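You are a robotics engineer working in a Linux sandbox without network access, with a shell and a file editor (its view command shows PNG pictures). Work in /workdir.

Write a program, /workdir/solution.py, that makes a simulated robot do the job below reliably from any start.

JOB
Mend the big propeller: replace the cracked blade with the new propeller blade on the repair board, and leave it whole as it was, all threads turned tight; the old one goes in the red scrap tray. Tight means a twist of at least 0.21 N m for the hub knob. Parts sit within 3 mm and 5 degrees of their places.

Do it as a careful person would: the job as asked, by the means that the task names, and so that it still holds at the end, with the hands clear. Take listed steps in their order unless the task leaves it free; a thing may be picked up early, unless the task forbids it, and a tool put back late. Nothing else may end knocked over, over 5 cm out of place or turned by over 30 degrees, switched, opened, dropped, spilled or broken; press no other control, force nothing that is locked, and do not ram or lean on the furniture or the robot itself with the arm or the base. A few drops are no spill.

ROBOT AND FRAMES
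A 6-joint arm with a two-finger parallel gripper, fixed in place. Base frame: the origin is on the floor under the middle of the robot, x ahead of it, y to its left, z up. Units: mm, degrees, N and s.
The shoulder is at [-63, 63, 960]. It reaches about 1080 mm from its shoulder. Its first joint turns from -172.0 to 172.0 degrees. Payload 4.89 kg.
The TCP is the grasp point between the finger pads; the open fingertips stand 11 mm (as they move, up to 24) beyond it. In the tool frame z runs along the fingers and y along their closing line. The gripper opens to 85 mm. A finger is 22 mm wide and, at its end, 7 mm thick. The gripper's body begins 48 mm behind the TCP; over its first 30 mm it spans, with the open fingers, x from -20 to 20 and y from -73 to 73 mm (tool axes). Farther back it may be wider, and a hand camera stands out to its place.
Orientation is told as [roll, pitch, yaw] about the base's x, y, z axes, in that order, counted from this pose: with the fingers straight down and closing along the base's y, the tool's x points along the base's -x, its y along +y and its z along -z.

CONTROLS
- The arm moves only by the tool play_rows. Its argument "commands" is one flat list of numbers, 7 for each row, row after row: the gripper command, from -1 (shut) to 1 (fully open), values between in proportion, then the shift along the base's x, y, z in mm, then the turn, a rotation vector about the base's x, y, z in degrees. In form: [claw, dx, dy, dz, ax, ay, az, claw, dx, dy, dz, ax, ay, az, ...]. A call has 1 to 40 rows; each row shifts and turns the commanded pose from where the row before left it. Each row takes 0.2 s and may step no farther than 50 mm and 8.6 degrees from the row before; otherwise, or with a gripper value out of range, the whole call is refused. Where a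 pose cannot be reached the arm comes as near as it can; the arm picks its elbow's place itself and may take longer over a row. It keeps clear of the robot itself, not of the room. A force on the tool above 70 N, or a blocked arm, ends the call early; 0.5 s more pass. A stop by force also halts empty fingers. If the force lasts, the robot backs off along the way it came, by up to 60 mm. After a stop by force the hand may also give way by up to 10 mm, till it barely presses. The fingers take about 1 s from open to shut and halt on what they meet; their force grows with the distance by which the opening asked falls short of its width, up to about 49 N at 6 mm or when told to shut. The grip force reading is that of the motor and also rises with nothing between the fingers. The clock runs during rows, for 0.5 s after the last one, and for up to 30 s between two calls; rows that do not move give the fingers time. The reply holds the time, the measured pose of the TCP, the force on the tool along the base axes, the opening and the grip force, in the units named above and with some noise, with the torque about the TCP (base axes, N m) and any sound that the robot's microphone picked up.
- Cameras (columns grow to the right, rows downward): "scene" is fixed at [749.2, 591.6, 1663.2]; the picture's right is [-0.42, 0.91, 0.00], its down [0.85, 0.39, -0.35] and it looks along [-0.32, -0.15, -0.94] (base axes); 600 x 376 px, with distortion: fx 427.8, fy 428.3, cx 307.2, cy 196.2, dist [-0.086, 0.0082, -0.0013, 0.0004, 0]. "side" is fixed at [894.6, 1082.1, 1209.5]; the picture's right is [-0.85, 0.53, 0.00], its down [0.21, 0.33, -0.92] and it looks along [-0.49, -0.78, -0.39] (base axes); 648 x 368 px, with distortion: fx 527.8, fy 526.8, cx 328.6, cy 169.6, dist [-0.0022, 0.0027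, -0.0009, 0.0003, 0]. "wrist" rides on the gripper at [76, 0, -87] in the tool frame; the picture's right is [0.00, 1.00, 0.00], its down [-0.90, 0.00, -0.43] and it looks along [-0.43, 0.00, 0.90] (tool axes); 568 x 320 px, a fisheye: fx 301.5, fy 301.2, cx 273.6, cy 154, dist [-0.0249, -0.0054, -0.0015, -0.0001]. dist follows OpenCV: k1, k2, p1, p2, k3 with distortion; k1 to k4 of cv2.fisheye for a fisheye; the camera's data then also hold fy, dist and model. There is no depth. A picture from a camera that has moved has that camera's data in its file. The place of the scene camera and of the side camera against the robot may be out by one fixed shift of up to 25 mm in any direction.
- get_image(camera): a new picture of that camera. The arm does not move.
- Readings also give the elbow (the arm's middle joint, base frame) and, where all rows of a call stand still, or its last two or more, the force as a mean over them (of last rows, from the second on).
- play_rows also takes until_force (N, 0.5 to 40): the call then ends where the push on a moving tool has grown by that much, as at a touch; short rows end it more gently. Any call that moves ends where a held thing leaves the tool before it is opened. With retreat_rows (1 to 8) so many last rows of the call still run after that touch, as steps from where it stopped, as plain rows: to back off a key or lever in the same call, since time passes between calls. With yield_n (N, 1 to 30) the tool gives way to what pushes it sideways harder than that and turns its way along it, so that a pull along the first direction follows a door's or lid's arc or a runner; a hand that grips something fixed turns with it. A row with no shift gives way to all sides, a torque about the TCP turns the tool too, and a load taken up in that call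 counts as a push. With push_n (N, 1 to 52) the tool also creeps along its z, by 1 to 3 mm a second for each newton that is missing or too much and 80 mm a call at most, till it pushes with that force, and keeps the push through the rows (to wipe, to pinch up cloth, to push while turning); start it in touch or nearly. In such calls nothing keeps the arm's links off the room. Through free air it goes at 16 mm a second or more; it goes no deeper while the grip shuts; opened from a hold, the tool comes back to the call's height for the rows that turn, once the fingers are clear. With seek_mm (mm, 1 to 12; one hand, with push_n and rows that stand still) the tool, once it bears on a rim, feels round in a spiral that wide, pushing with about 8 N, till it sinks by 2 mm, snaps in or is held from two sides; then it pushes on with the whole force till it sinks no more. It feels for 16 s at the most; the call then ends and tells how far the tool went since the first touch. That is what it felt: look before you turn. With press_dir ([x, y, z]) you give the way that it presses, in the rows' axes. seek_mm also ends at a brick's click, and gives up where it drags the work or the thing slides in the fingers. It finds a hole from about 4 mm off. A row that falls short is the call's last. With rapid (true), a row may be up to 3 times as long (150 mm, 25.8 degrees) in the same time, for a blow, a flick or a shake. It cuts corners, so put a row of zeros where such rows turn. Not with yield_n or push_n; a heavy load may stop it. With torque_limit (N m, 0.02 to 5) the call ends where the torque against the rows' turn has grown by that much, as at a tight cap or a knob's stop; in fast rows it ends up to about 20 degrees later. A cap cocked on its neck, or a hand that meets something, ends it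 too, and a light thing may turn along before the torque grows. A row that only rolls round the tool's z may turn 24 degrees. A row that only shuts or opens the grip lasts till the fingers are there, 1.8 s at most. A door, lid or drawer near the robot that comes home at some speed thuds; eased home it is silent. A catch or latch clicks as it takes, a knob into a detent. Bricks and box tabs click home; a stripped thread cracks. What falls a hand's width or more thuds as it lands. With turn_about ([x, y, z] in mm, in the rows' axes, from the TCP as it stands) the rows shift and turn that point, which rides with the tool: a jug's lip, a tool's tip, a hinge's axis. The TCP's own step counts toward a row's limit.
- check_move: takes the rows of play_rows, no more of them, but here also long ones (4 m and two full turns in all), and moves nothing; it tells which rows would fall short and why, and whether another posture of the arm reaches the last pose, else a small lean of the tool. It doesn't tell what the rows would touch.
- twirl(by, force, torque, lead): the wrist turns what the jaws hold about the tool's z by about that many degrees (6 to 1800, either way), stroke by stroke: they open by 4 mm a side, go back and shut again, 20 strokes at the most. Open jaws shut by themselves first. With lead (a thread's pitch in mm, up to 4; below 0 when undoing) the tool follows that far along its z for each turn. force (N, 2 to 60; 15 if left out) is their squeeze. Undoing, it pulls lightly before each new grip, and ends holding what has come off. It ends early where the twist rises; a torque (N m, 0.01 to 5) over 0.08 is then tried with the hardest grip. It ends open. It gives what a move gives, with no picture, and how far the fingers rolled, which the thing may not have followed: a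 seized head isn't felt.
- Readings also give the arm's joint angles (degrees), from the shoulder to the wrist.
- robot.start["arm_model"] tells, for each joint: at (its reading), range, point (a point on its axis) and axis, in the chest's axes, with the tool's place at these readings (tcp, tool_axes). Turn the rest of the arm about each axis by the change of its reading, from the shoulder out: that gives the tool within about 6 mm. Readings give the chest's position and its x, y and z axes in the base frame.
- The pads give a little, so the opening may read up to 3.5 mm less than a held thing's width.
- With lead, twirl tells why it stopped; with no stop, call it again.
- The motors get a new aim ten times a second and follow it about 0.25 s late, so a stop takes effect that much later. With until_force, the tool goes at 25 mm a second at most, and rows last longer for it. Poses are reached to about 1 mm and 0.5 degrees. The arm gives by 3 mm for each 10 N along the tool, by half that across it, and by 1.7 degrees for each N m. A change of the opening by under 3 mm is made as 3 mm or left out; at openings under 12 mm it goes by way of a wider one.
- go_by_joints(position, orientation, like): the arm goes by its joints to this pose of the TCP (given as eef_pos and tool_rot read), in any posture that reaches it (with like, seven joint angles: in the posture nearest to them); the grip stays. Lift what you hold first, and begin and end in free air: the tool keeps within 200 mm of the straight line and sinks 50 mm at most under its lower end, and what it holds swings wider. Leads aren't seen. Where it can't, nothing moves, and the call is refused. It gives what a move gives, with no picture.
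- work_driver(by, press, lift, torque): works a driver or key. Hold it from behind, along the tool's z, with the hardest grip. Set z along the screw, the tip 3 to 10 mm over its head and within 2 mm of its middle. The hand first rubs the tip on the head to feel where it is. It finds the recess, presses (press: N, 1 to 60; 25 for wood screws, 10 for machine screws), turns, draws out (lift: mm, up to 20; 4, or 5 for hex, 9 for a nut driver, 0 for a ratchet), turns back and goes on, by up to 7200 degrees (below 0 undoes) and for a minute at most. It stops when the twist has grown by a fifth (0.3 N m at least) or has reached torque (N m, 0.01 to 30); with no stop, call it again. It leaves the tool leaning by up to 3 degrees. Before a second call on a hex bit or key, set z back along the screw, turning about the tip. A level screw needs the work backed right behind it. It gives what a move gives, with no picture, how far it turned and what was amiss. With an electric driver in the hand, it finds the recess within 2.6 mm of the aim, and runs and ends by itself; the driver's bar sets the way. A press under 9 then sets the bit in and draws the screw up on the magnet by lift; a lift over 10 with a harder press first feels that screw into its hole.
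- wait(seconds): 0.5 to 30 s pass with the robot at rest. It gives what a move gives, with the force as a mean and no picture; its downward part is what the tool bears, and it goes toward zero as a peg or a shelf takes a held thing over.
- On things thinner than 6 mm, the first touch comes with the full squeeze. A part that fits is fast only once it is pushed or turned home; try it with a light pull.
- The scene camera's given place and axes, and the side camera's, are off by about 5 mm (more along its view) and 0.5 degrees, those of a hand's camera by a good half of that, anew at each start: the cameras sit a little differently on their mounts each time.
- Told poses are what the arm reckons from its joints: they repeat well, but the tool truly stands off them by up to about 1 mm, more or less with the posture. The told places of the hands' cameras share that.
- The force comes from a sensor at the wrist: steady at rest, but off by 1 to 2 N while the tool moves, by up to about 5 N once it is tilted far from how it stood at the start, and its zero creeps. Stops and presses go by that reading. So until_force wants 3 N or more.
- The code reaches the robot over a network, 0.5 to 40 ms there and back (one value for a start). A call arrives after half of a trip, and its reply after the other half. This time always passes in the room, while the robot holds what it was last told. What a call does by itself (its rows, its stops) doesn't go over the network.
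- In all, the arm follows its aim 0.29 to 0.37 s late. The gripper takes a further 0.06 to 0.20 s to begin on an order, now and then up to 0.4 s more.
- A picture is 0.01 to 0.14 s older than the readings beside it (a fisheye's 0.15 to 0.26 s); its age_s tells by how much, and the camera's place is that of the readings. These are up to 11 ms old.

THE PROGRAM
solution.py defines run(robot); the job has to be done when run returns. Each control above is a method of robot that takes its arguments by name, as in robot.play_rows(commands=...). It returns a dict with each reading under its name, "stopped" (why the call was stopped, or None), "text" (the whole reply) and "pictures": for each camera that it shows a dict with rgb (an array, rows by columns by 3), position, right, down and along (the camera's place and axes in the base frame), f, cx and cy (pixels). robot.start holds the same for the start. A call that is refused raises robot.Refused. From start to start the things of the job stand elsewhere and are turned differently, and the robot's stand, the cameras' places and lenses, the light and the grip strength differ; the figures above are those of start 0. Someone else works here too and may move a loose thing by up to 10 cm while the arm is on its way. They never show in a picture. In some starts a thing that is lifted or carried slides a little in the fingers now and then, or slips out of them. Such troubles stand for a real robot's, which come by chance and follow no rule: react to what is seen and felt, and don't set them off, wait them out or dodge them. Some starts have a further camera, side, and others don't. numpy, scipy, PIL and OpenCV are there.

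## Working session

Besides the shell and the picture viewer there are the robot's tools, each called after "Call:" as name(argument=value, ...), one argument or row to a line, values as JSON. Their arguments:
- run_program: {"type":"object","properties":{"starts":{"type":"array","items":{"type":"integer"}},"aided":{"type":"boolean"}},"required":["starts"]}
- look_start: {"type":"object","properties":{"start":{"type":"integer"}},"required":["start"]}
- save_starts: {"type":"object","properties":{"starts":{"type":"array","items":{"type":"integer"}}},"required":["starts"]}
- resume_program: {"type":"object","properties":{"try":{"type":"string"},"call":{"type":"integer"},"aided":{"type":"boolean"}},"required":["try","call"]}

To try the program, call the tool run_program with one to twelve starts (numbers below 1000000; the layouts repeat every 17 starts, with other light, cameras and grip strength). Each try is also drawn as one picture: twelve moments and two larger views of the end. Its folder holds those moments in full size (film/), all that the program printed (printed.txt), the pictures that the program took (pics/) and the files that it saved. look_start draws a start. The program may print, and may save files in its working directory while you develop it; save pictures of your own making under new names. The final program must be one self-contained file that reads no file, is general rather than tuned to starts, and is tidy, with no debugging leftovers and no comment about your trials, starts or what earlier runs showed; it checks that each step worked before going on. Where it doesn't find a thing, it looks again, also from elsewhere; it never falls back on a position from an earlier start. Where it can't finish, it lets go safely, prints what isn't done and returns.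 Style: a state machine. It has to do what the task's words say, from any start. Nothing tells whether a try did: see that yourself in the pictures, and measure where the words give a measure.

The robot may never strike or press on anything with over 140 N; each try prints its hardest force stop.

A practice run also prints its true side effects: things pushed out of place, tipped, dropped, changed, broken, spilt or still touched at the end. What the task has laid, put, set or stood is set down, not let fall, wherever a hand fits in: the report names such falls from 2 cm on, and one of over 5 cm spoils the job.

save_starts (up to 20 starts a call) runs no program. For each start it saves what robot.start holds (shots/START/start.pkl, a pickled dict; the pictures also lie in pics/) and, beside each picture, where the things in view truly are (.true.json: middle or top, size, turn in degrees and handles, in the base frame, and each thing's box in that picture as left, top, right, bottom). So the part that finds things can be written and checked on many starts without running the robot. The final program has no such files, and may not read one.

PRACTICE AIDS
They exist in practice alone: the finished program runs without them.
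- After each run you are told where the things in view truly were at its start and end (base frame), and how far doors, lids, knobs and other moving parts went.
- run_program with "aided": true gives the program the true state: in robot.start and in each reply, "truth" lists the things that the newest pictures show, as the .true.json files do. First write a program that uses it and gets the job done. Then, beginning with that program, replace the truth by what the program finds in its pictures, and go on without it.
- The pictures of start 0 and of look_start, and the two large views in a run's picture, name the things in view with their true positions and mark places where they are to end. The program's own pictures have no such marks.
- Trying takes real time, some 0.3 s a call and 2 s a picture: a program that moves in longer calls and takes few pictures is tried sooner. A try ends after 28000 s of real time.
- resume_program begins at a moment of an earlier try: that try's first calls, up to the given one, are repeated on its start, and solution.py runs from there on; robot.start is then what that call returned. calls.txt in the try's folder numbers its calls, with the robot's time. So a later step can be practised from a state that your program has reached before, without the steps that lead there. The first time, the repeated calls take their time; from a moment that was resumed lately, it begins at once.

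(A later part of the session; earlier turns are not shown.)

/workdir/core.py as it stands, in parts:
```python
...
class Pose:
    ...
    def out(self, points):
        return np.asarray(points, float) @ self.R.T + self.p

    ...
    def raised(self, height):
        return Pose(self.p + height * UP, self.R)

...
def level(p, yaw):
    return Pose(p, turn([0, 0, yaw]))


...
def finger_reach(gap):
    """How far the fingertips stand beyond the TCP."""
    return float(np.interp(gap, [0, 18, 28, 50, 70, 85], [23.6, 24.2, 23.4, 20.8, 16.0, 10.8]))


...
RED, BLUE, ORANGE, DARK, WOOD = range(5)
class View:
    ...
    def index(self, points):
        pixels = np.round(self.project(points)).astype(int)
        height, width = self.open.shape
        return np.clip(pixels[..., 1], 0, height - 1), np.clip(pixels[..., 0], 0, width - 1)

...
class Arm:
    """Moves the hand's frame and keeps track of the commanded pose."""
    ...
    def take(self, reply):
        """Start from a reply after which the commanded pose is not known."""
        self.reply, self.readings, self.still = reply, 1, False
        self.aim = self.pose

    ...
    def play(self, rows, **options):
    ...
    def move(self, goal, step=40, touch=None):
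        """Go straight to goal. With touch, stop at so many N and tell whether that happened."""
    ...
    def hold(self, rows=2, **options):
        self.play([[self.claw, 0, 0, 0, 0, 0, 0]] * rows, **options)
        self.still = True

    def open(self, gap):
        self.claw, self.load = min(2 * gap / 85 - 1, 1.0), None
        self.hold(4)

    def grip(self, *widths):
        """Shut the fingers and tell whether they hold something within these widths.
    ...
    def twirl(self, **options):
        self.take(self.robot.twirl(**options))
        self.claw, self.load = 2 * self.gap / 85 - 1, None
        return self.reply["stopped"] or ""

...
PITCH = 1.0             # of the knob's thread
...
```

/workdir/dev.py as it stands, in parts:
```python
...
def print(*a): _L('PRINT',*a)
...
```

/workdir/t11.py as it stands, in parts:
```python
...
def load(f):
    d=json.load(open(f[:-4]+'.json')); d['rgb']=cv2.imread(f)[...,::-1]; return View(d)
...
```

View /workdir/v/a.png

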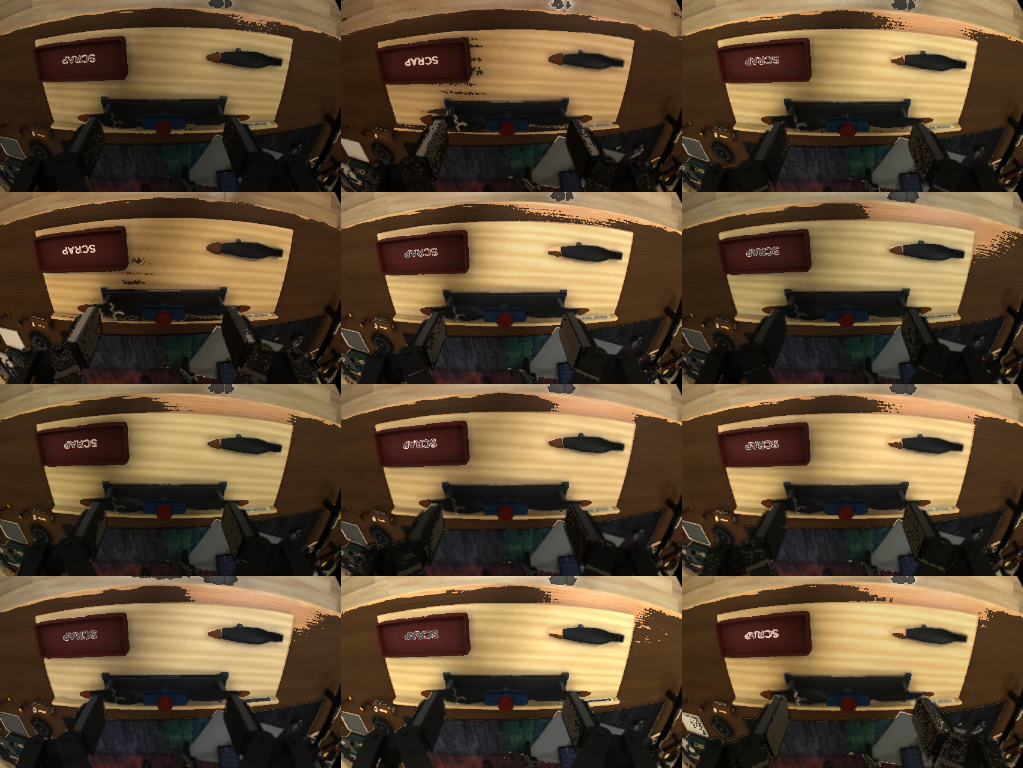

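```bash
cd /workdir && cat > t12.py <<'EOF'
import glob,cv2,json,numpy as np,sys
from core import *
seen={}
for r in sorted(glob.glob('runs/0*_start*')):
    fs=sorted(glob.glob(r+'/pics/*wrist.png'))[1:]
    if int(r[5:8])<13 or len(fs)<30: continue
    im=cv2.imread(fs[8])[...,::-1].astype(float)
    c=np.median(im[70:140,230:310].reshape(-1,3),0)
    if c[0]<80: continue
    seen[r.split('start')[1]]=(c[1]/c[0],c[2]/c[0],c[0],r)
L=sorted(seen.values()); print(len(L))
for x in L[:5]+L[-4:]: print('%.3f %.3f %d %s'%x)
A=np.array([x[:3] for x in L]); print(A.mean(0),A.std(0),A.min(0),A.max(0))
EOF
python3 t12.py
```

```text
59
0.430 0.349 149 runs/015_start11
0.432 0.345 148 runs/015_start1
0.442 0.350 163 runs/013_start6
0.445 0.358 173 runs/015_start8
0.456 0.367 180 runs/015_start12
0.857 0.587 189 runs/028_start1710
0.866 0.589 231 runs/027_start56
0.879 0.558 165 runs/017_start23
0.891 0.750 92 runs/015_start9
[  0.73716458   0.49374207 182.55932203] [ 0.15741671  0.07500726 27.24342321] [ 0.4295302   0.34459459 92.        ] [  0.89130435   0.75       242.        ]
```

```bash
cd /workdir && sed -i 's/    im=cv2.imread(fs\[8\])\[...,::-1\].astype(float)/    f=min(fs[4:12],key=lambda f:-json.load(open(f[:-4]+".json"))["position"][2]); im=cv2.imread(f)[...,::-1].astype(float)/' t12.py && python3 t12.py
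```

```text
60
0.752 0.436 149 runs/028_start1704
0.762 0.465 172 runs/028_start1702
0.767 0.465 172 runs/026_start44
0.773 0.459 207 runs/026_start47
0.781 0.477 237 runs/027_start61
0.858 0.580 176 runs/015_start2
0.859 0.582 213 runs/015_start7
0.866 0.589 231 runs/027_start56
0.879 0.558 165 runs/017_start23
[  0.82243086   0.52187392 186.53333333] [ 0.02621779  0.03418563 24.14519736] [  0.75167785   0.43624161 140.        ] [  0.87878788   0.58874459 242.        ]
```

```bash
cd /workdir && cat > meas.py <<'EOF'


# ================= measure the knob's twist at the end of a try
def run(robot):
    arm=Arm(robot)
    def knob():
        t=robot.get_image(camera='wrist')['truth']; t=t['things'] if isinstance(t,dict) else t
        return [x for x in t if x['name']=='hub knob'][0]
    k=knob(); goal=level(np.add(k['centre'],[0,0,finger_reach(27)-5.2]),-45)
    arm.open(42); arm.move(goal.raised(50)); arm.move(goal,5,touch=8); arm.hold(3)
    zero=arm.reply['moment'][2]; arm.grip(27); out=[]
    for i in range(9):
        arm.play([[-1,0,0,0,0,0,-.8]]+[[-1,0,0,0,0,0,0]]*3)
        m=arm.reply['moment'][2]-zero
        out.append('%.2f@%.1f'%(m,knob()['yaw']))
        if abs(m)>.5: break
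    print('start yaw',k['yaw'],' '.join(out))
    arm.open(42); arm.move(goal.raised(50))
EOF
cat core.py meas.py > solution.py
```

```text
(no output)
```

Call:
resume_program(
  try="028_start1704",
  call=413,
  aided=true,
)

```text
start 1704: the program crashed; ended at 881 s after 26 calls; force stops 0; side effects: none; picture: runs/029_start1704/film.png
truly, at the start (base frame, mm): propeller blade middle [635.0, 532.0, 812.0], turned 135.0 degrees; propeller blade middle [497.0, 500.0, 778.0], turned -45.0 degrees; hub yoke middle [704.0, 463.0, 820.0], turned -45.0 degrees; hub knob middle [704.0, 463.0, 832.0], turned -45.0 degrees; cracked blade middle [773.0, 394.0, 812.0], turned -45.0 degrees; scrap top [746.0, 251.0, 766.0], turned -45.0 degrees; red scrap tray middle [746.0, 251.0, 775.0], turned -45.0 degrees
truly, at the end (base frame, mm): propeller blade middle [635.0, 532.0, 812.0], turned 135.0 degrees; propeller blade middle [772.0, 393.0, 812.0], turned -45.0 degrees; hub yoke middle [704.0, 462.0, 820.0], turned -45.0 degrees; hub knob middle [703.0, 462.0, 832.0], turned 160.0 degrees; cracked blade middle [747.0, 251.0, 772.0], turned -45.0 degrees; scrap top [746.0, 251.0, 766.0], turned -45.0 degrees; propeller stand middle [703.0, 462.0, 797.0], turned -45.0 degrees; repair board middle [661.0, 421.0, 767.0], turned -45.0 degrees; lock nut middle [787.0, 637.0, 877.0], turned -45.0 degrees; aisle side propeller middle [771.0, 644.0, 870.0], turned -45.0 degrees; aisle side small motor middle [787.0, 637.0, 857.0], turned to 0.0 degrees (shut 0.0, open 360.0); red scrap tray middle [746.0, 251.0, 775.0], turned -45.0 degrees; lock nut middle [984.0, 584.0, 877.0], turned -45.0 degrees; outer propeller middle [983.0, 569.0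, 870.0], turned -45.0 degrees; outer small motor middle [984.0, 584.0, 857.0], turned to -0.0 degrees (shut 0.0, open 360.0); phone middle [747.0, 781.0, 828.0], turned -48.0 degrees
truly, parts that move: aisle side small motor turns from 0 (shut) to 360 (open) degrees: 0 at the start, 0 to 0 on the way, 0 at the end; outer small motor turns from 0 (shut) to 360 (open) degrees: -0 at the start, -0 to -0 on the way, -0 at the end; battery strap turns from 0 (shut) to 150 (open) degrees: -0 at the start, -0 to -0 on the way, -0 at the end; phone stand turns from 0 (shut) to 44 (open) degrees: 44 at the start, 44 to 44 on the way, 44 at the end; aisle side heavy motor turns from 0 (shut) to 360 (open) degrees: 0 at the start, 0 to 0 on the way, 0 at the end; inner whip aerial turns from 0 (shut) to 75 (open) degrees: -0 at the start, -0 to -0 on the way, -0 at the end
start yaw 160.0 0.10@160.0 0.11@160.0 0.08@159.0 0.09@159.0 -0.06@159.0 0.05@159.0 0.04@159.0 0.06@159.0 -0.05@160.0
Traceback (most recent call last):
  File "solution.py", line 1521, in run
    arm.open(42); arm.move(goal.raised(50))
                  ~~~~~~~~^^^^^^^^^^^^^^^^^
  File "solution.py", line 638, in move
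    raise Setback("the arm did not get to its goal " + why)
<run_path>.Setback: the arm did not get to its goal
```

Call:
resume_program(
  try="026_start46",
  call=473,
  aided=true,
)

```text
start 46: the program crashed; ended at 991 s after 26 calls; force stops 0; side effects: none; picture: runs/030_start46/film.png
truly, at the start (base frame, mm): propeller blade middle [634.0, 674.0, 812.0], turned 135.0 degrees; propeller blade middle [496.0, 642.0, 778.0], turned -45.0 degrees; hub yoke middle [703.0, 605.0, 820.0], turned -45.0 degrees; hub knob middle [703.0, 605.0, 832.0], turned -45.0 degrees; cracked blade middle [772.0, 536.0, 812.0], turned -45.0 degrees; scrap top [746.0, 393.0, 766.0], turned -45.0 degrees
truly, at the end (base frame, mm): propeller blade middle [635.0, 674.0, 812.0], turned 135.0 degrees; propeller blade middle [772.0, 536.0, 812.0], turned -45.0 degrees; hub yoke middle [703.0, 604.0, 820.0], turned -45.0 degrees; hub knob middle [703.0, 605.0, 832.0], turned -91.0 degrees; cracked blade middle [748.0, 391.0, 772.0], turned -45.0 degrees; scrap top [746.0, 393.0, 766.0], turned -45.0 degrees; propeller stand middle [703.0, 605.0, 797.0], turned -45.0 degrees; repair board middle [661.0, 562.0, 767.0], turned -45.0 degrees; lock nut middle [786.0, 779.0, 877.0], turned -45.0 degrees; aisle side propeller middle [771.0, 786.0, 870.0], turned -45.0 degrees; aisle side small motor middle [786.0, 779.0, 857.0], turned to 0.0 degrees (shut 0.0, open 360.0); red scrap tray middle [746.0, 393.0, 775.0], turned -45.0 degrees; lock nut middle [983.0, 726.0, 877.0], turned -45.0 degrees; outer propeller middle [983.0, 710.0, 870.0], turned -45.0 degrees; outer small motor middle [983.0, 726.0, 857.0], turned to -0.0 degrees (shut 0.0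, open 360.0); phone middle [746.0, 922.0, 828.0], turned -48.0 degrees
truly, parts that move: aisle side small motor turns from 0 (shut) to 360 (open) degrees: 0 at the start, 0 to 0 on the way, 0 at the end; outer small motor turns from 0 (shut) to 360 (open) degrees: -0 at the start, -0 to -0 on the way, -0 at the end; battery strap turns from 0 (shut) to 150 (open) degrees: -0 at the start, -0 to -0 on the way, -0 at the end; phone stand turns from 0 (shut) to 44 (open) degrees: 44 at the start, 44 to 44 on the way, 44 at the end; aisle side heavy motor turns from 0 (shut) to 360 (open) degrees: 0 at the start, 0 to 0 on the way, 0 at the end; inner whip aerial turns from 0 (shut) to 75 (open) degrees: -0 at the start, -0 to -0 on the way, -0 at the end
start yaw -91.0 0.09@-91.0 0.05@-91.0 0.08@-91.0 0.02@-91.0 0.05@-91.0 0.00@-91.0 -0.06@-91.0 -0.04@-91.0 -0.03@-91.0
Traceback (most recent call last):
  File "solution.py", line 1521, in run
    arm.open(42); arm.move(goal.raised(50))
                  ~~~~~~~~^^^^^^^^^^^^^^^^^
  File "solution.py", line 638, in move
    raise Setback("the arm did not get to its goal " + why)
<run_path>.Setback: the arm did not get to its goal
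```

Call:
resume_program(
  try="028_start1703",
  call=341,
  aided=true,
)

```text
start 1703: the program crashed; ended at 734 s after 26 calls; force stops 0; side effects: none; picture: runs/031_start1703/film.png
truly, at the start (base frame, mm): propeller blade middle [705.0, 603.0, 812.0], turned 135.0 degrees; propeller blade middle [567.0, 571.0, 778.0], turned -45.0 degrees; hub yoke middle [774.0, 534.0, 820.0], turned -45.0 degrees; hub knob middle [774.0, 534.0, 832.0], turned -45.0 degrees; cracked blade middle [843.0, 465.0, 812.0], turned -45.0 degrees; scrap top [817.0, 322.0, 766.0], turned -45.0 degrees
truly, at the end (base frame, mm): propeller blade middle [705.0, 603.0, 812.0], turned 134.0 degrees; propeller blade middle [842.0, 464.0, 812.0], turned -46.0 degrees; hub yoke middle [774.0, 534.0, 820.0], turned -45.0 degrees; hub knob middle [774.0, 534.0, 832.0], turned -138.0 degrees; cracked blade middle [817.0, 321.0, 772.0], turned -45.0 degrees; scrap top [817.0, 322.0, 766.0], turned -45.0 degrees; propeller stand middle [774.0, 534.0, 797.0], turned -45.0 degrees; repair board middle [732.0, 491.0, 767.0], turned -45.0 degrees; lock nut middle [857.0, 708.0, 877.0], turned -45.0 degrees; aisle side propeller middle [842.0, 715.0, 870.0], turned -45.0 degrees; aisle side small motor middle [857.0, 708.0, 857.0], turned to 0.0 degrees (shut 0.0, open 360.0); red scrap tray middle [817.0, 322.0, 775.0], turned -45.0 degrees; lock nut middle [1054.0, 655.0, 877.0], turned -45.0 degrees; outer propeller middle [1054.0, 639.0, 870.0], turned -45.0 degrees; outer small motor middle [1054.0, 655.0, 857.0], turned to -0.0 degrees (shut 0.0, open 360.0); phone middle [818.0, 851.0, 828.0], turned -48.0 degrees
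truly, parts that move: aisle side small motor turns from 0 (shut) to 360 (open) degrees: 0 at the start, 0 to 0 on the way, 0 at the end; outer small motor turns from 0 (shut) to 360 (open) degrees: -0 at the start, -0 to -0 on the way, -0 at the end; battery strap turns from 0 (shut) to 150 (open) degrees: -0 at the start, -0 to -0 on the way, -0 at the end; phone stand turns from 0 (shut) to 44 (open) degrees: 44 at the start, 44 to 44 on the way, 44 at the end; aisle side heavy motor turns from 0 (shut) to 360 (open) degrees: 0 at the start, 0 to 0 on the way, 0 at the end; inner whip aerial turns from 0 (shut) to 75 (open) degrees: -0 at the start, -0 to -0 on the way, -0 at the end
start yaw -136.0 0.23@-136.0 0.19@-136.0 0.22@-137.0 0.20@-137.0 0.20@-137.0 0.20@-137.0 0.18@-138.0 0.14@-138.0 0.15@-138.0
Traceback (most recent call last):
  File "solution.py", line 1521, in run
    arm.open(42); arm.move(goal.raised(50))
                  ~~~~~~~~^^^^^^^^^^^^^^^^^
  File "solution.py", line 638, in move
    raise Setback("the arm did not get to its goal " + why)
<run_path>.Setback: the arm did not get to its goal
```

```bash
cd /workdir && cp core.py solution.py; ls runs | grep "^01[0-4]" | tr '\n' ' '; for r in runs/010_* runs/011_* runs/012_* runs/014_*; do echo "== $r $(wc -l < $r/solution.py)"; head -c 900 $r/printed.txt; done 2>/dev/null | cut -c1-220 | head -70
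```

```text
010_start3 011_start5 012_start0 013_start3 013_start5 013_start6 014_start6 == runs/010_start3 65
z [0.3, -0.3, 0.1, 0.0, -0.2, -0.1]
z [0.3, -0.3, 0.1, 0.0, -0.2, -0.1]
z [0.3, -0.3, 0.2, 0.0, -0.2, -0.1]
c [-0.5, -0.4, 0.0, 0.0, 0.4, -0.1]
c [0.2, 0.7, -0.2, 0.0, -0.1, 0.4]
c [0.2, -0.4, -0.1, 0.0, -0.1, -0.1]
c [0.2, -0.4, -0.3, 0.0, -0.1, -0.1]
c [-0.7, 0.4, 0.7, 0.0, -0.1, -0.1]
c [0.5, -0.4, -0.4, 0.0, 0.4, -0.1]
0 0 [0.1, 0.4] [0.0, 0.0, -16.5] [ 0.3 -0.   0.8]
0.8 0 [0.3, -0.6] [-0.2, -0.0, -16.9] [-1.7 -0.7  5.2]
1.4 0 [-0.1, 0.1] [-0.7, 0.2, -16.7] [-0.7 -0.4  5.1]
2 0 [-0.6, -0.2] [-1.2, 0.2, -16.7] [-3.4 -0.7  4.2]
-0.8 0 [-0.2, 0.1] [-0.0, 0.0, -0.7] [0.1 0.6 0.1]
-1.4 0 [-0.8, -0.1] [-0.7, -0.1, -0.9] [-0.7  0.3  0.2]
0 0.8 [-0.7, -0.1] [0.2, -0.1, -16.5] [-0.4  0.6  0.5]
0 1.4 [-0.0, 0.1] [-0.0, -0.5, -1.7] [ 0.1 -0.  -0.4]
0 -1.4 [-0.0, -0.5] [-0.1, 0.8, -16.7] [-0.8  2.6  4.6]
== runs/011_start5 1344
park_yoke: the part slipped out of the fingers
scrap_blade: the part slipped out of the fingers
scrap_blade: the arm did not reach its goal
scrap_blade: the arm did not reach its goal
scrap_blade: the arm did not reach its goal
scrap_blade: the arm did not reach its goal
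scrap_blade: the arm did not reach its goal
scrap_blade: the arm did not reach its goal
scrap_blade: the arm did not reach its goal
Not done: the job stopped at 'scrap blade'; this and all later steps a
== runs/012_start0 10
== runs/014_start6 12
```

```bash
cd /workdir && cat runs/012_start0/solution.py runs/014_start6/solution.py | cut -c1-220; cat runs/012_start0/printed.txt runs/014_start6/printed.txt | cut -c1-300 | head; grep -l "torque_limit\|moment" *.py runs/*/solution.py | head
```

```text
def run(robot):
    f=open('log.txt','w')
    def L(*a): f.write(' '.join(map(str,a))+'\n')
    r=robot.check_move(commands=[1,300,0,0,0,0,0]); L(r)
    r=robot.check_move(commands=[1,300,0,0,0,0,0,1,0,600,0,0,0,0]); L(r)
    r=robot.check_move(commands=[1,0,0,0,0,0,-150,1,0,0,0,0,0,-100]); L(r)
    r=robot.play_rows(commands=[1,20,35,0,0,0,0]*20); L(r['text'],r['stopped'])
    r=robot.play_rows(commands=[1,-20,-35,0,0,0,0]*5); L(r['eef_pos'],r['tool_rot'],r['stopped'])
    r=robot.play_rows(commands=[1,-20,-35,0,0,0,0]*5); L(r['eef_pos'],r['tool_rot'],r['stopped'])
    L(list(r.keys()))
import numpy as np
def run(robot):
    f=open('log.txt','w')
    def L(*a): f.write(' '.join(map(str,a))+'\n'); f.flush()
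    def yaw():
        r=robot.get_image(camera='wrist'); return [t['yaw'] for t in r['truth'] if t['name']=='hub knob']
    r=robot.wait(seconds=1); L('rest',r['moment'],r['tool_rot'],yaw())
    r=robot.play_rows(commands=[-1,0,0,0,0,0,0]*5); L('shut',r['moment'],r['finger_gap'],r['grip_force'])
    for i in range(14):
        r=robot.play_rows(commands=[-1,0,0,0,0,0,-1.0]+[-1,0,0,0,0,0,0]*3); L('cw',r['moment'][2],r['tool_rot'][2],yaw() if i%3==1 else '',r['stopped'],[k for k in r if 'sound' in k or 'heard' in k])
    for i in range(30):
        r=robot.play_rows(commands=[-1,0,0,0,0,0,(1.0 if i<12 else 6.0)]+[-1,0,0,0,0,0,0]*3); L('ccw',r['moment'][2],r['tool_rot'][2],yaw() if i%3==1 else '',r['stopped'])
lib.py
meas.py
runs/002_start0/solution.py
runs/003_start0/solution.py
runs/004_start0/solution.py
runs/005_start0/solution.py
runs/006_start0/solution.py
runs/007_start0/solution.py
runs/008_start0/solution.py
runs/009_start1/solution.py
```

```bash
cd /workdir && cut -c1-60 runs/014_start6/log.txt | tr '\n' ';' | sed 's/None//g; s/  */ /g' | cut -c1-1500; echo; python3 - <<'EOF'
import glob,cv2,numpy as np,json
fs=[sorted(glob.glob(r+'/pics/*wrist.png'))[-1] for r in ('runs/029_start1704','runs/031_start1703','runs/030_start46')]+[sorted(glob.glob('runs/014_start6/pics/*wrist.png'))[3]]
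ims=[cv2.imread(f) for f in fs]
for f in fs: print(np.round(json.load(open(f[:-4]+'.json'))['position'],1))
cv2.imwrite('v/a.png',np.vstack([np.hstack(ims[i:i+2]) for i in (0,2)]))
EOF
```

```text
rest [-0.02, 0.04, 0.0] [0.4, 0.2, 34.7] [-148.0];shut [-0.18, -0.11, 0.0] 26.7 38.9;cw 0.08 34.1 [];cw 0.15 33.2 [-148.0] [];cw 0.21 32.4 [];cw 0.29 31.3 [];cw 0.37 30.4 [-148.0] [];cw 0.4 29.5 [];cw 0.44 28.7 [];cw 0.46 27.6 [-149.0] [];cw 0.47 26.8 [];cw 0.46 25.6 [];cw 0.49 24.9 [-152.0] [];cw 0.44 23.6 [];cw 0.48 22.9 [];cw 0.43 21.6 [-153.0] [];ccw 0.03 22.0 ;ccw 0.07 23.0 [-153.0] ;ccw 0.02 23.9 ;ccw -0.04 24.8 ;ccw -0.12 25.6 [-153.0] ;ccw -0.15 26.6 ;ccw -0.27 27.4 ;ccw -0.28 28.5 [-153.0] ;ccw -0.32 29.1 ;ccw -0.38 30.0 ;ccw -0.47 31.0 [-152.0] ;ccw -0.46 32.1 ;ccw -0.39 38.3 ;ccw -0.27 44.5 [-139.0] ;ccw -0.17 50.7 ;ccw -0.12 56.5 ;ccw -0.09 62.6 [-120.0] ;ccw -0.08 68.7 ;ccw -0.06 74.9 ;ccw -0.07 80.7 [-102.0] ;ccw -0.06 86.8 ;ccw -0.03 93.1 ;ccw -0.02 98.9 [-84.0] ;ccw -0.02 105.0 ;ccw -0.02 110.8 ;ccw -0.03 116.6 [-65.0] ;ccw -0.01 122.9 ;ccw -0.01 128.7 ;ccw -0.03 134.9 [-47.0] ;ccw 0.0 140.7 ;

[657.2 522.5 937.4]
[727.1 593.9 938.3]
[656.1 666.  936.7]
[601.5 462.6 942.2]
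```

View /workdir/v/a.png

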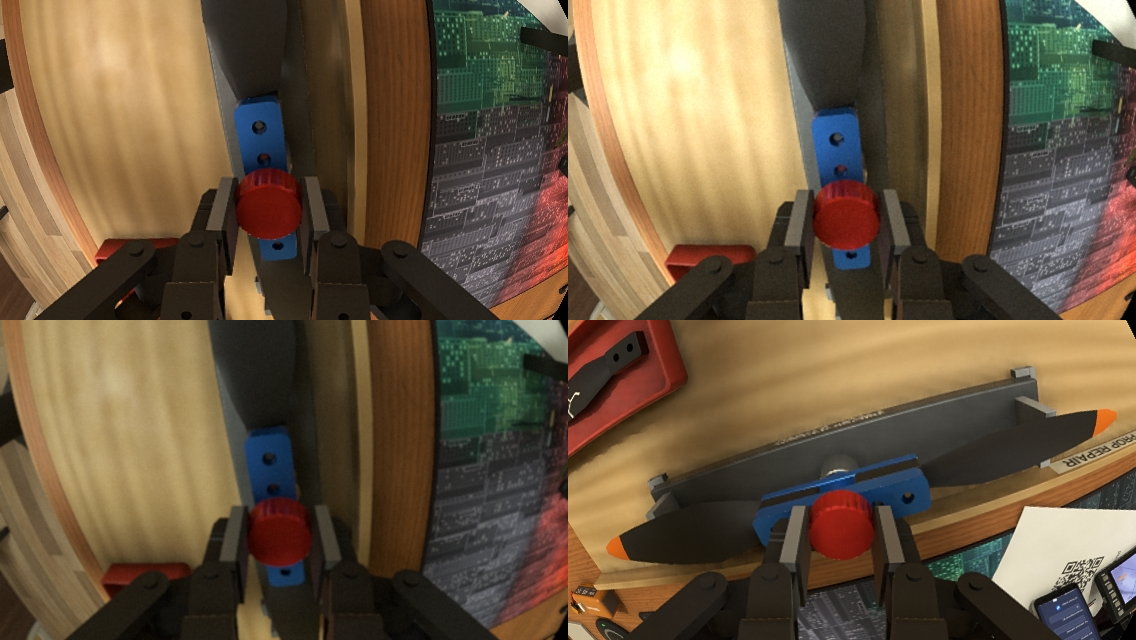

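```bash
cd /workdir && cat > meas.py <<'EOF'


# ================= measure the knob's twist at the end of a try
def run(robot):
    arm=Arm(robot); f=open('log.txt','w')
    def L(*a): f.write(' '.join(map(str,a))+'\n'); f.flush()
    def knob():
        t=robot.get_image(camera='wrist')['truth']; t=t['things'] if isinstance(t,dict) else t
        return [x for x in t if x['name']=='hub knob'][0]
    def S(tag,y=True):
        r=arm.reply; L(tag,r['eef_pos'],r['tool_rot'][2],r['wrist_force'],r['moment'],r['finger_gap'],r['grip_force'],knob()['yaw'] if y else '')
    k=knob(); goal=level(np.add(k['centre'],[0,0,finger_reach(27)-3]),30)
    arm.open(42); arm.move(goal.raised(50)); arm.move(goal,5,touch=8); arm.hold(3); S('open')
    arm.grip(27); S('shut')
    for i in range(12):
        arm.play([[-1,0,0,0,0,0,-1.2]]+[[-1,0,0,0,0,0,0]]*3); S('cw',i%2)
        if arm.reply['moment'][2]>.47: break
    arm.take(arm.reply); arm.open(42); arm.move(arm.aim.raised(50))
EOF
cat core.py meas.py > solution.py
```

```text
(no output)
```

Call:
resume_program(
  try="028_start1703",
  call=341,
  aided=true,
)

```text
start 1703: the program ran to its end; ended at 740 s after 28 calls; force stops 0; side effects: none; picture: runs/032_start1703/film.png
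truly, at the start (base frame, mm): propeller blade middle [705.0, 603.0, 812.0], turned 135.0 degrees; propeller blade middle [567.0, 571.0, 778.0], turned -45.0 degrees; hub yoke middle [774.0, 534.0, 820.0], turned -45.0 degrees; hub knob middle [774.0, 534.0, 832.0], turned -45.0 degrees; cracked blade middle [843.0, 465.0, 812.0], turned -45.0 degrees; scrap top [817.0, 322.0, 766.0], turned -45.0 degrees
truly, at the end (base frame, mm): propeller blade middle [705.0, 603.0, 812.0], turned 134.0 degrees; propeller blade middle [842.0, 464.0, 812.0], turned -46.0 degrees; hub yoke middle [774.0, 534.0, 820.0], turned -45.0 degrees; hub knob middle [774.0, 534.0, 832.0], turned -141.0 degrees; cracked blade middle [817.0, 321.0, 772.0], turned -45.0 degrees; scrap top [817.0, 322.0, 766.0], turned -45.0 degrees; propeller stand middle [774.0, 534.0, 797.0], turned -45.0 degrees; repair board middle [732.0, 491.0, 767.0], turned -45.0 degrees; lock nut middle [857.0, 708.0, 877.0], turned -45.0 degrees; aisle side propeller middle [842.0, 715.0, 870.0], turned -45.0 degrees; aisle side small motor middle [857.0, 708.0, 857.0], turned to 0.0 degrees (shut 0.0, open 360.0); red scrap tray middle [817.0, 322.0, 775.0], turned -45.0 degrees; outer propeller middle [1054.0, 639.0, 870.0], turned -45.0 degrees; phone power button middle [846.0, 828.0, 853.0], slid to -0.0 (shut 0.0, open 1.0); outer small motor middle [1054.0, 655.0, 857.0], turned to -0.0 degrees (shut 0.0, open 360.0); phone middle [818.0, 851.0, 828.0], turned -48.0 degrees
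truly, parts that move: aisle side small motor turns from 0 (shut) to 360 (open) degrees: 0 at the start, 0 to 0 on the way, 0 at the end; outer small motor turns from 0 (shut) to 360 (open) degrees: -0 at the start, -0 to -0 on the way, -0 at the end; phone power button slides from 0 (shut) to 1 (open) mm: -0 at the start, -0 to -0 on the way, -0 at the end
```

```bash
cd /workdir && cp core.py solution.py; cat $(ls -d runs/0* | tail -1)/log.txt
```

```text
open [774.2, 534.2, 852.7] 30.1 [-0.7, 0.9, 0.4] [-0.12, -0.11, 0.01] 42.5 0.0 -136.0
shut [774.3, 534.1, 852.8] 30.2 [-1.0, 1.0, 0.3] [-0.37, -0.28, 0.12] 27.9 37.9 -136.0
cw [774.3, 534.1, 852.7] 29.2 [-0.5, 0.0, 0.6] [-0.19, -0.13, 0.3] 27.9 38.1 
cw [774.3, 534.0, 852.7] 28.1 [-0.5, 0.4, 0.3] [-0.33, -0.21, 0.24] 27.9 37.6 -138.0
cw [774.3, 534.0, 852.7] 26.9 [-0.8, 0.6, 0.1] [-0.34, -0.25, 0.2] 27.9 37.9 
cw [774.3, 534.0, 852.7] 25.7 [-0.6, 0.4, 0.2] [0.11, -0.02, 0.15] 27.9 38.0 -139.0
cw [774.4, 534.0, 852.7] 24.5 [-0.5, -0.2, 0.4] [-0.05, -0.09, 0.26] 27.9 37.8 
cw [774.4, 534.0, 852.6] 23.4 [-0.8, 0.7, 0.3] [0.12, -0.02, 0.17] 27.9 37.6 -140.0
cw [774.4, 534.0, 852.6] 22.1 [-0.1, -0.1, 0.9] [-0.13, -0.09, 0.21] 27.9 37.9 
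cw [774.2, 534.0, 852.6] 20.9 [-0.1, 0.3, 1.0] [-0.11, 0.02, 0.24] 27.9 37.5 -140.0
cw [774.2, 533.9, 852.6] 19.7 [-0.9, 1.2, 0.5] [-0.32, -0.21, 0.18] 27.9 37.7 
cw [774.2, 533.9, 852.6] 18.4 [-0.7, 0.6, 0.3] [0.06, 0.01, 0.1] 27.9 38.1 -141.0
cw [774.2, 533.9, 852.6] 17.1 [-0.3, 0.1, 0.4] [-0.15, -0.13, 0.2] 27.9 37.9 
cw [774.2, 533.9, 852.6] 16.1 [-1.0, 1.0, 0.3] [-0.32, -0.23, 0.14] 27.9 38.7 -141.0
```

```bash
cd /workdir
cat > meas.py <<'EOF'


# ================= measure the knob's twist at the end of a try
def run(robot):
    arm=Arm(robot); f=open('log.txt','w')
    def L(*a): f.write(' '.join(map(str,a))+'\n'); f.flush()
    def knob():
        t=robot.get_image(camera='wrist')['truth']; t=t['things'] if isinstance(t,dict) else t
        return [x for x in t if x['name']=='hub knob'][0]
    k=knob(); goal=level(np.add(k['centre'],[0,0,finger_reach(27)-3.5]),30)
    arm.open(42); arm.move(goal.raised(50)); arm.move(goal,5,touch=8); arm.hold(3)
    zero=arm.reply['moment'][2]
    arm.grip(27); L('start',k['yaw'],'zero',zero,'gap',arm.gap,arm.reply['grip_force'])
    for i in range(14):
        r=robot.play_rows(commands=[-1,0,0,0,0,0,4.0]+[-1,0,0,0,0,0,0]*3); L('%.0f:%.0f:%.2f'%(r['tool_rot'][2]-30,knob()['yaw'],r['moment'][2]-zero))
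    arm.take(r)
    for tq in (.32,.32,.32,.4,.5,.6,.8,1.0,1.4):
        arm.twirl(by=200,force=15,lead=PITCH,torque=tq); t=arm.reply['text']
        L('\n',tq,knob()['yaw'],t[t.index('fingers rolled')+15:].replace('\n',' ')[:110],'CRACK' if 'crack' in t else '')
        if 'crack' in t: break
    arm.open(42); arm.move(arm.aim.raised(50))
EOF
cat core.py meas.py > solution.py
```

```text
(no output)
```

Call:
resume_program(
  try="028_start1703",
  call=341,
  aided=true,
)

```text
start 1703: the program ran to its end; ended at 887 s after 54 calls; force stops 0; side effects: none; picture: runs/033_start1703/film.png
truly, at the start (base frame, mm): propeller blade middle [705.0, 603.0, 812.0], turned 135.0 degrees; propeller blade middle [567.0, 571.0, 778.0], turned -45.0 degrees; hub yoke middle [774.0, 534.0, 820.0], turned -45.0 degrees; hub knob middle [774.0, 534.0, 832.0], turned -45.0 degrees; cracked blade middle [843.0, 465.0, 812.0], turned -45.0 degrees; scrap top [817.0, 322.0, 766.0], turned -45.0 degrees
truly, at the end (base frame, mm): propeller blade middle [706.0, 603.0, 812.0], turned 134.0 degrees; propeller blade middle [841.0, 464.0, 812.0], turned -46.0 degrees; hub yoke middle [774.0, 534.0, 820.0], turned -45.0 degrees; hub knob middle [774.0, 534.0, 832.0], turned -159.0 degrees; cracked blade middle [817.0, 321.0, 772.0], turned -45.0 degrees; scrap top [817.0, 322.0, 766.0], turned -45.0 degrees; propeller stand middle [774.0, 534.0, 797.0], turned -45.0 degrees; repair board middle [732.0, 491.0, 767.0], turned -45.0 degrees; lock nut middle [857.0, 708.0, 877.0], turned -45.0 degrees; aisle side propeller middle [842.0, 715.0, 870.0], turned -45.0 degrees; aisle side small motor middle [857.0, 708.0, 857.0], turned to 0.0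 degrees (shut 0.0, open 360.0); red scrap tray middle [817.0, 322.0, 775.0], turned -45.0 degrees; outer propeller middle [1054.0, 639.0, 870.0], turned -45.0 degrees; outer small motor middle [1054.0, 655.0, 857.0], turned to -0.0 degrees (shut 0.0, open 360.0); phone middle [818.0, 851.0, 828.0], turned -48.0 degrees; cream flight battery middle [937.0, 809.0, 881.0], turned -45.0 degrees
truly, parts that move: aisle side small motor turns from 0 (shut) to 360 (open) degrees: 0 at the start, 0 to 0 on the way, 0 at the end; outer small motor turns from 0 (shut) to 360 (open) degrees: -0 at the start, -0 to -0 on the way, -0 at the end
```

Call:
resume_program(
  try="028_start1704",
  call=413,
  aided=true,
)

```text
start 1704: the program ran to its end; ended at 1041 s after 54 calls; force stops 0; side effects: none; picture: runs/034_start1704/film.png
truly, at the start (base frame, mm): propeller blade middle [635.0, 532.0, 812.0], turned 135.0 degrees; propeller blade middle [497.0, 500.0, 778.0], turned -45.0 degrees; hub yoke middle [704.0, 463.0, 820.0], turned -45.0 degrees; hub knob middle [704.0, 463.0, 832.0], turned -45.0 degrees; cracked blade middle [773.0, 394.0, 812.0], turned -45.0 degrees; scrap top [746.0, 251.0, 766.0], turned -45.0 degrees; red scrap tray middle [746.0, 251.0, 775.0], turned -45.0 degrees
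truly, at the end (base frame, mm): propeller blade middle [636.0, 533.0, 812.0], turned 134.0 degrees; propeller blade middle [772.0, 393.0, 812.0], turned -45.0 degrees; hub yoke middle [704.0, 463.0, 820.0], turned -46.0 degrees; hub knob middle [704.0, 462.0, 832.0], turned 140.0 degrees; cracked blade middle [747.0, 251.0, 772.0], turned -45.0 degrees; scrap top [746.0, 251.0, 766.0], turned -45.0 degrees; propeller stand middle [704.0, 462.0, 797.0], turned -45.0 degrees; repair board middle [661.0, 421.0, 767.0], turned -45.0 degrees; lock nut middle [787.0, 637.0, 877.0], turned -45.0 degrees; aisle side propeller middle [771.0, 644.0, 870.0], turned -45.0 degrees; aisle side small motor middle [787.0, 637.0, 857.0], turned to 0.0 degrees (shut 0.0, open 360.0); red scrap tray middle [746.0, 251.0, 775.0], turned -45.0 degrees; lock nut middle [984.0, 584.0, 877.0], turned -45.0 degrees; outer propeller middle [983.0, 569.0, 870.0], turned -45.0 degrees; phone power button middle [775.0, 758.0, 853.0], slid to -0.0 (shut 0.0, open 1.0); outer small motor middle [984.0, 584.0, 857.0], turned to -0.0 degrees (shut 0.0, open 360.0)
truly, parts that move: aisle side small motor turns from 0 (shut) to 360 (open) degrees: 0 at the start, 0 to 0 on the way, 0 at the end; outer small motor turns from 0 (shut) to 360 (open) degrees: -0 at the start, -0 to -0 on the way, -0 at the end; phone power button slides from 0 (shut) to 1 (open) mm: -0 at the start, -0 to -0 on the way, -0 at the end
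```

```bash
cd /workdir && cp core.py solution.py; for r in $(ls -d runs/0* | tail -2); do echo $r; tr '\n' ' ' < $r/log.txt | sed 's/   */\n/g'; echo; done
```

```text
runs/033_start1703
start -136.0 zero 0.01 gap 27.9 37.6 4:-136:-0.10 8:-136:-0.02 12:-136:0.03 16:-134:-0.15 20:-130:-0.19 24:-126:-0.10 28:-122:-0.12 32:-118:-0.07 36:-114:-0.03 40:-110:-0.03 44:-106:-0.02 48:-102:-0.04 52:-98:-0.05 56:-94:-0.05
0.32 -139.0
36.0 strokes: 2 stopped: the twist at the wrist rose to the torque asked for
0.32 -143.0
0.0 strokes: 2 stopped: the twist at the wrist rose to the torque asked for
0.32 -147.0
0.0 strokes: 2 stopped: the twist at the wrist rose to the torque asked for
0.4 -151.0
0.0 strokes: 2 stopped: the twist at the wrist rose to the torque asked for
0.5 -156.0
0.0 strokes: 2 stopped: the twist at the wrist rose to the torque asked for
0.6 -156.0
200.0 strokes: 3
0.8 -157.0
200.0 strokes: 3
1.0 -158.0
200.0 strokes: 3
1.4 -159.0
200.0 strokes: 3

runs/034_start1704
start 160.0 zero -0.03 gap 28.0 39.8 4:160:-0.17 8:160:-0.17 12:160:-0.09 16:160:-0.09 20:160:-0.01 23:161:-0.27 28:165:-0.18 32:169:-0.16 36:173:-0.07 40:177:-0.11 44:-179:-0.12 48:-175:-0.11 52:-171:-0.08 56:-167:-0.06
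0.32 159.0
25.0 strokes: 2 stopped: the twist at the wrist rose to the torque asked for
0.32 148.0
0.0 strokes: 2 stopped: the twist at the wrist rose to the torque asked for
0.32 144.0
0.0 strokes: 2 stopped: the twist at the wrist rose to the torque asked for
0.4 144.0
0.0 strokes: 2 stopped: the twist at the wrist rose to the torque asked for
0.5 144.0
0.0 strokes: 2 stopped: the twist at the wrist rose to the torque asked for
0.6 142.0
200.0 strokes: 4
0.8 142.0
200.0 strokes: 3
1.0 141.0
200.0 strokes: 3
1.4 140.0
200.0 strokes: 3
```

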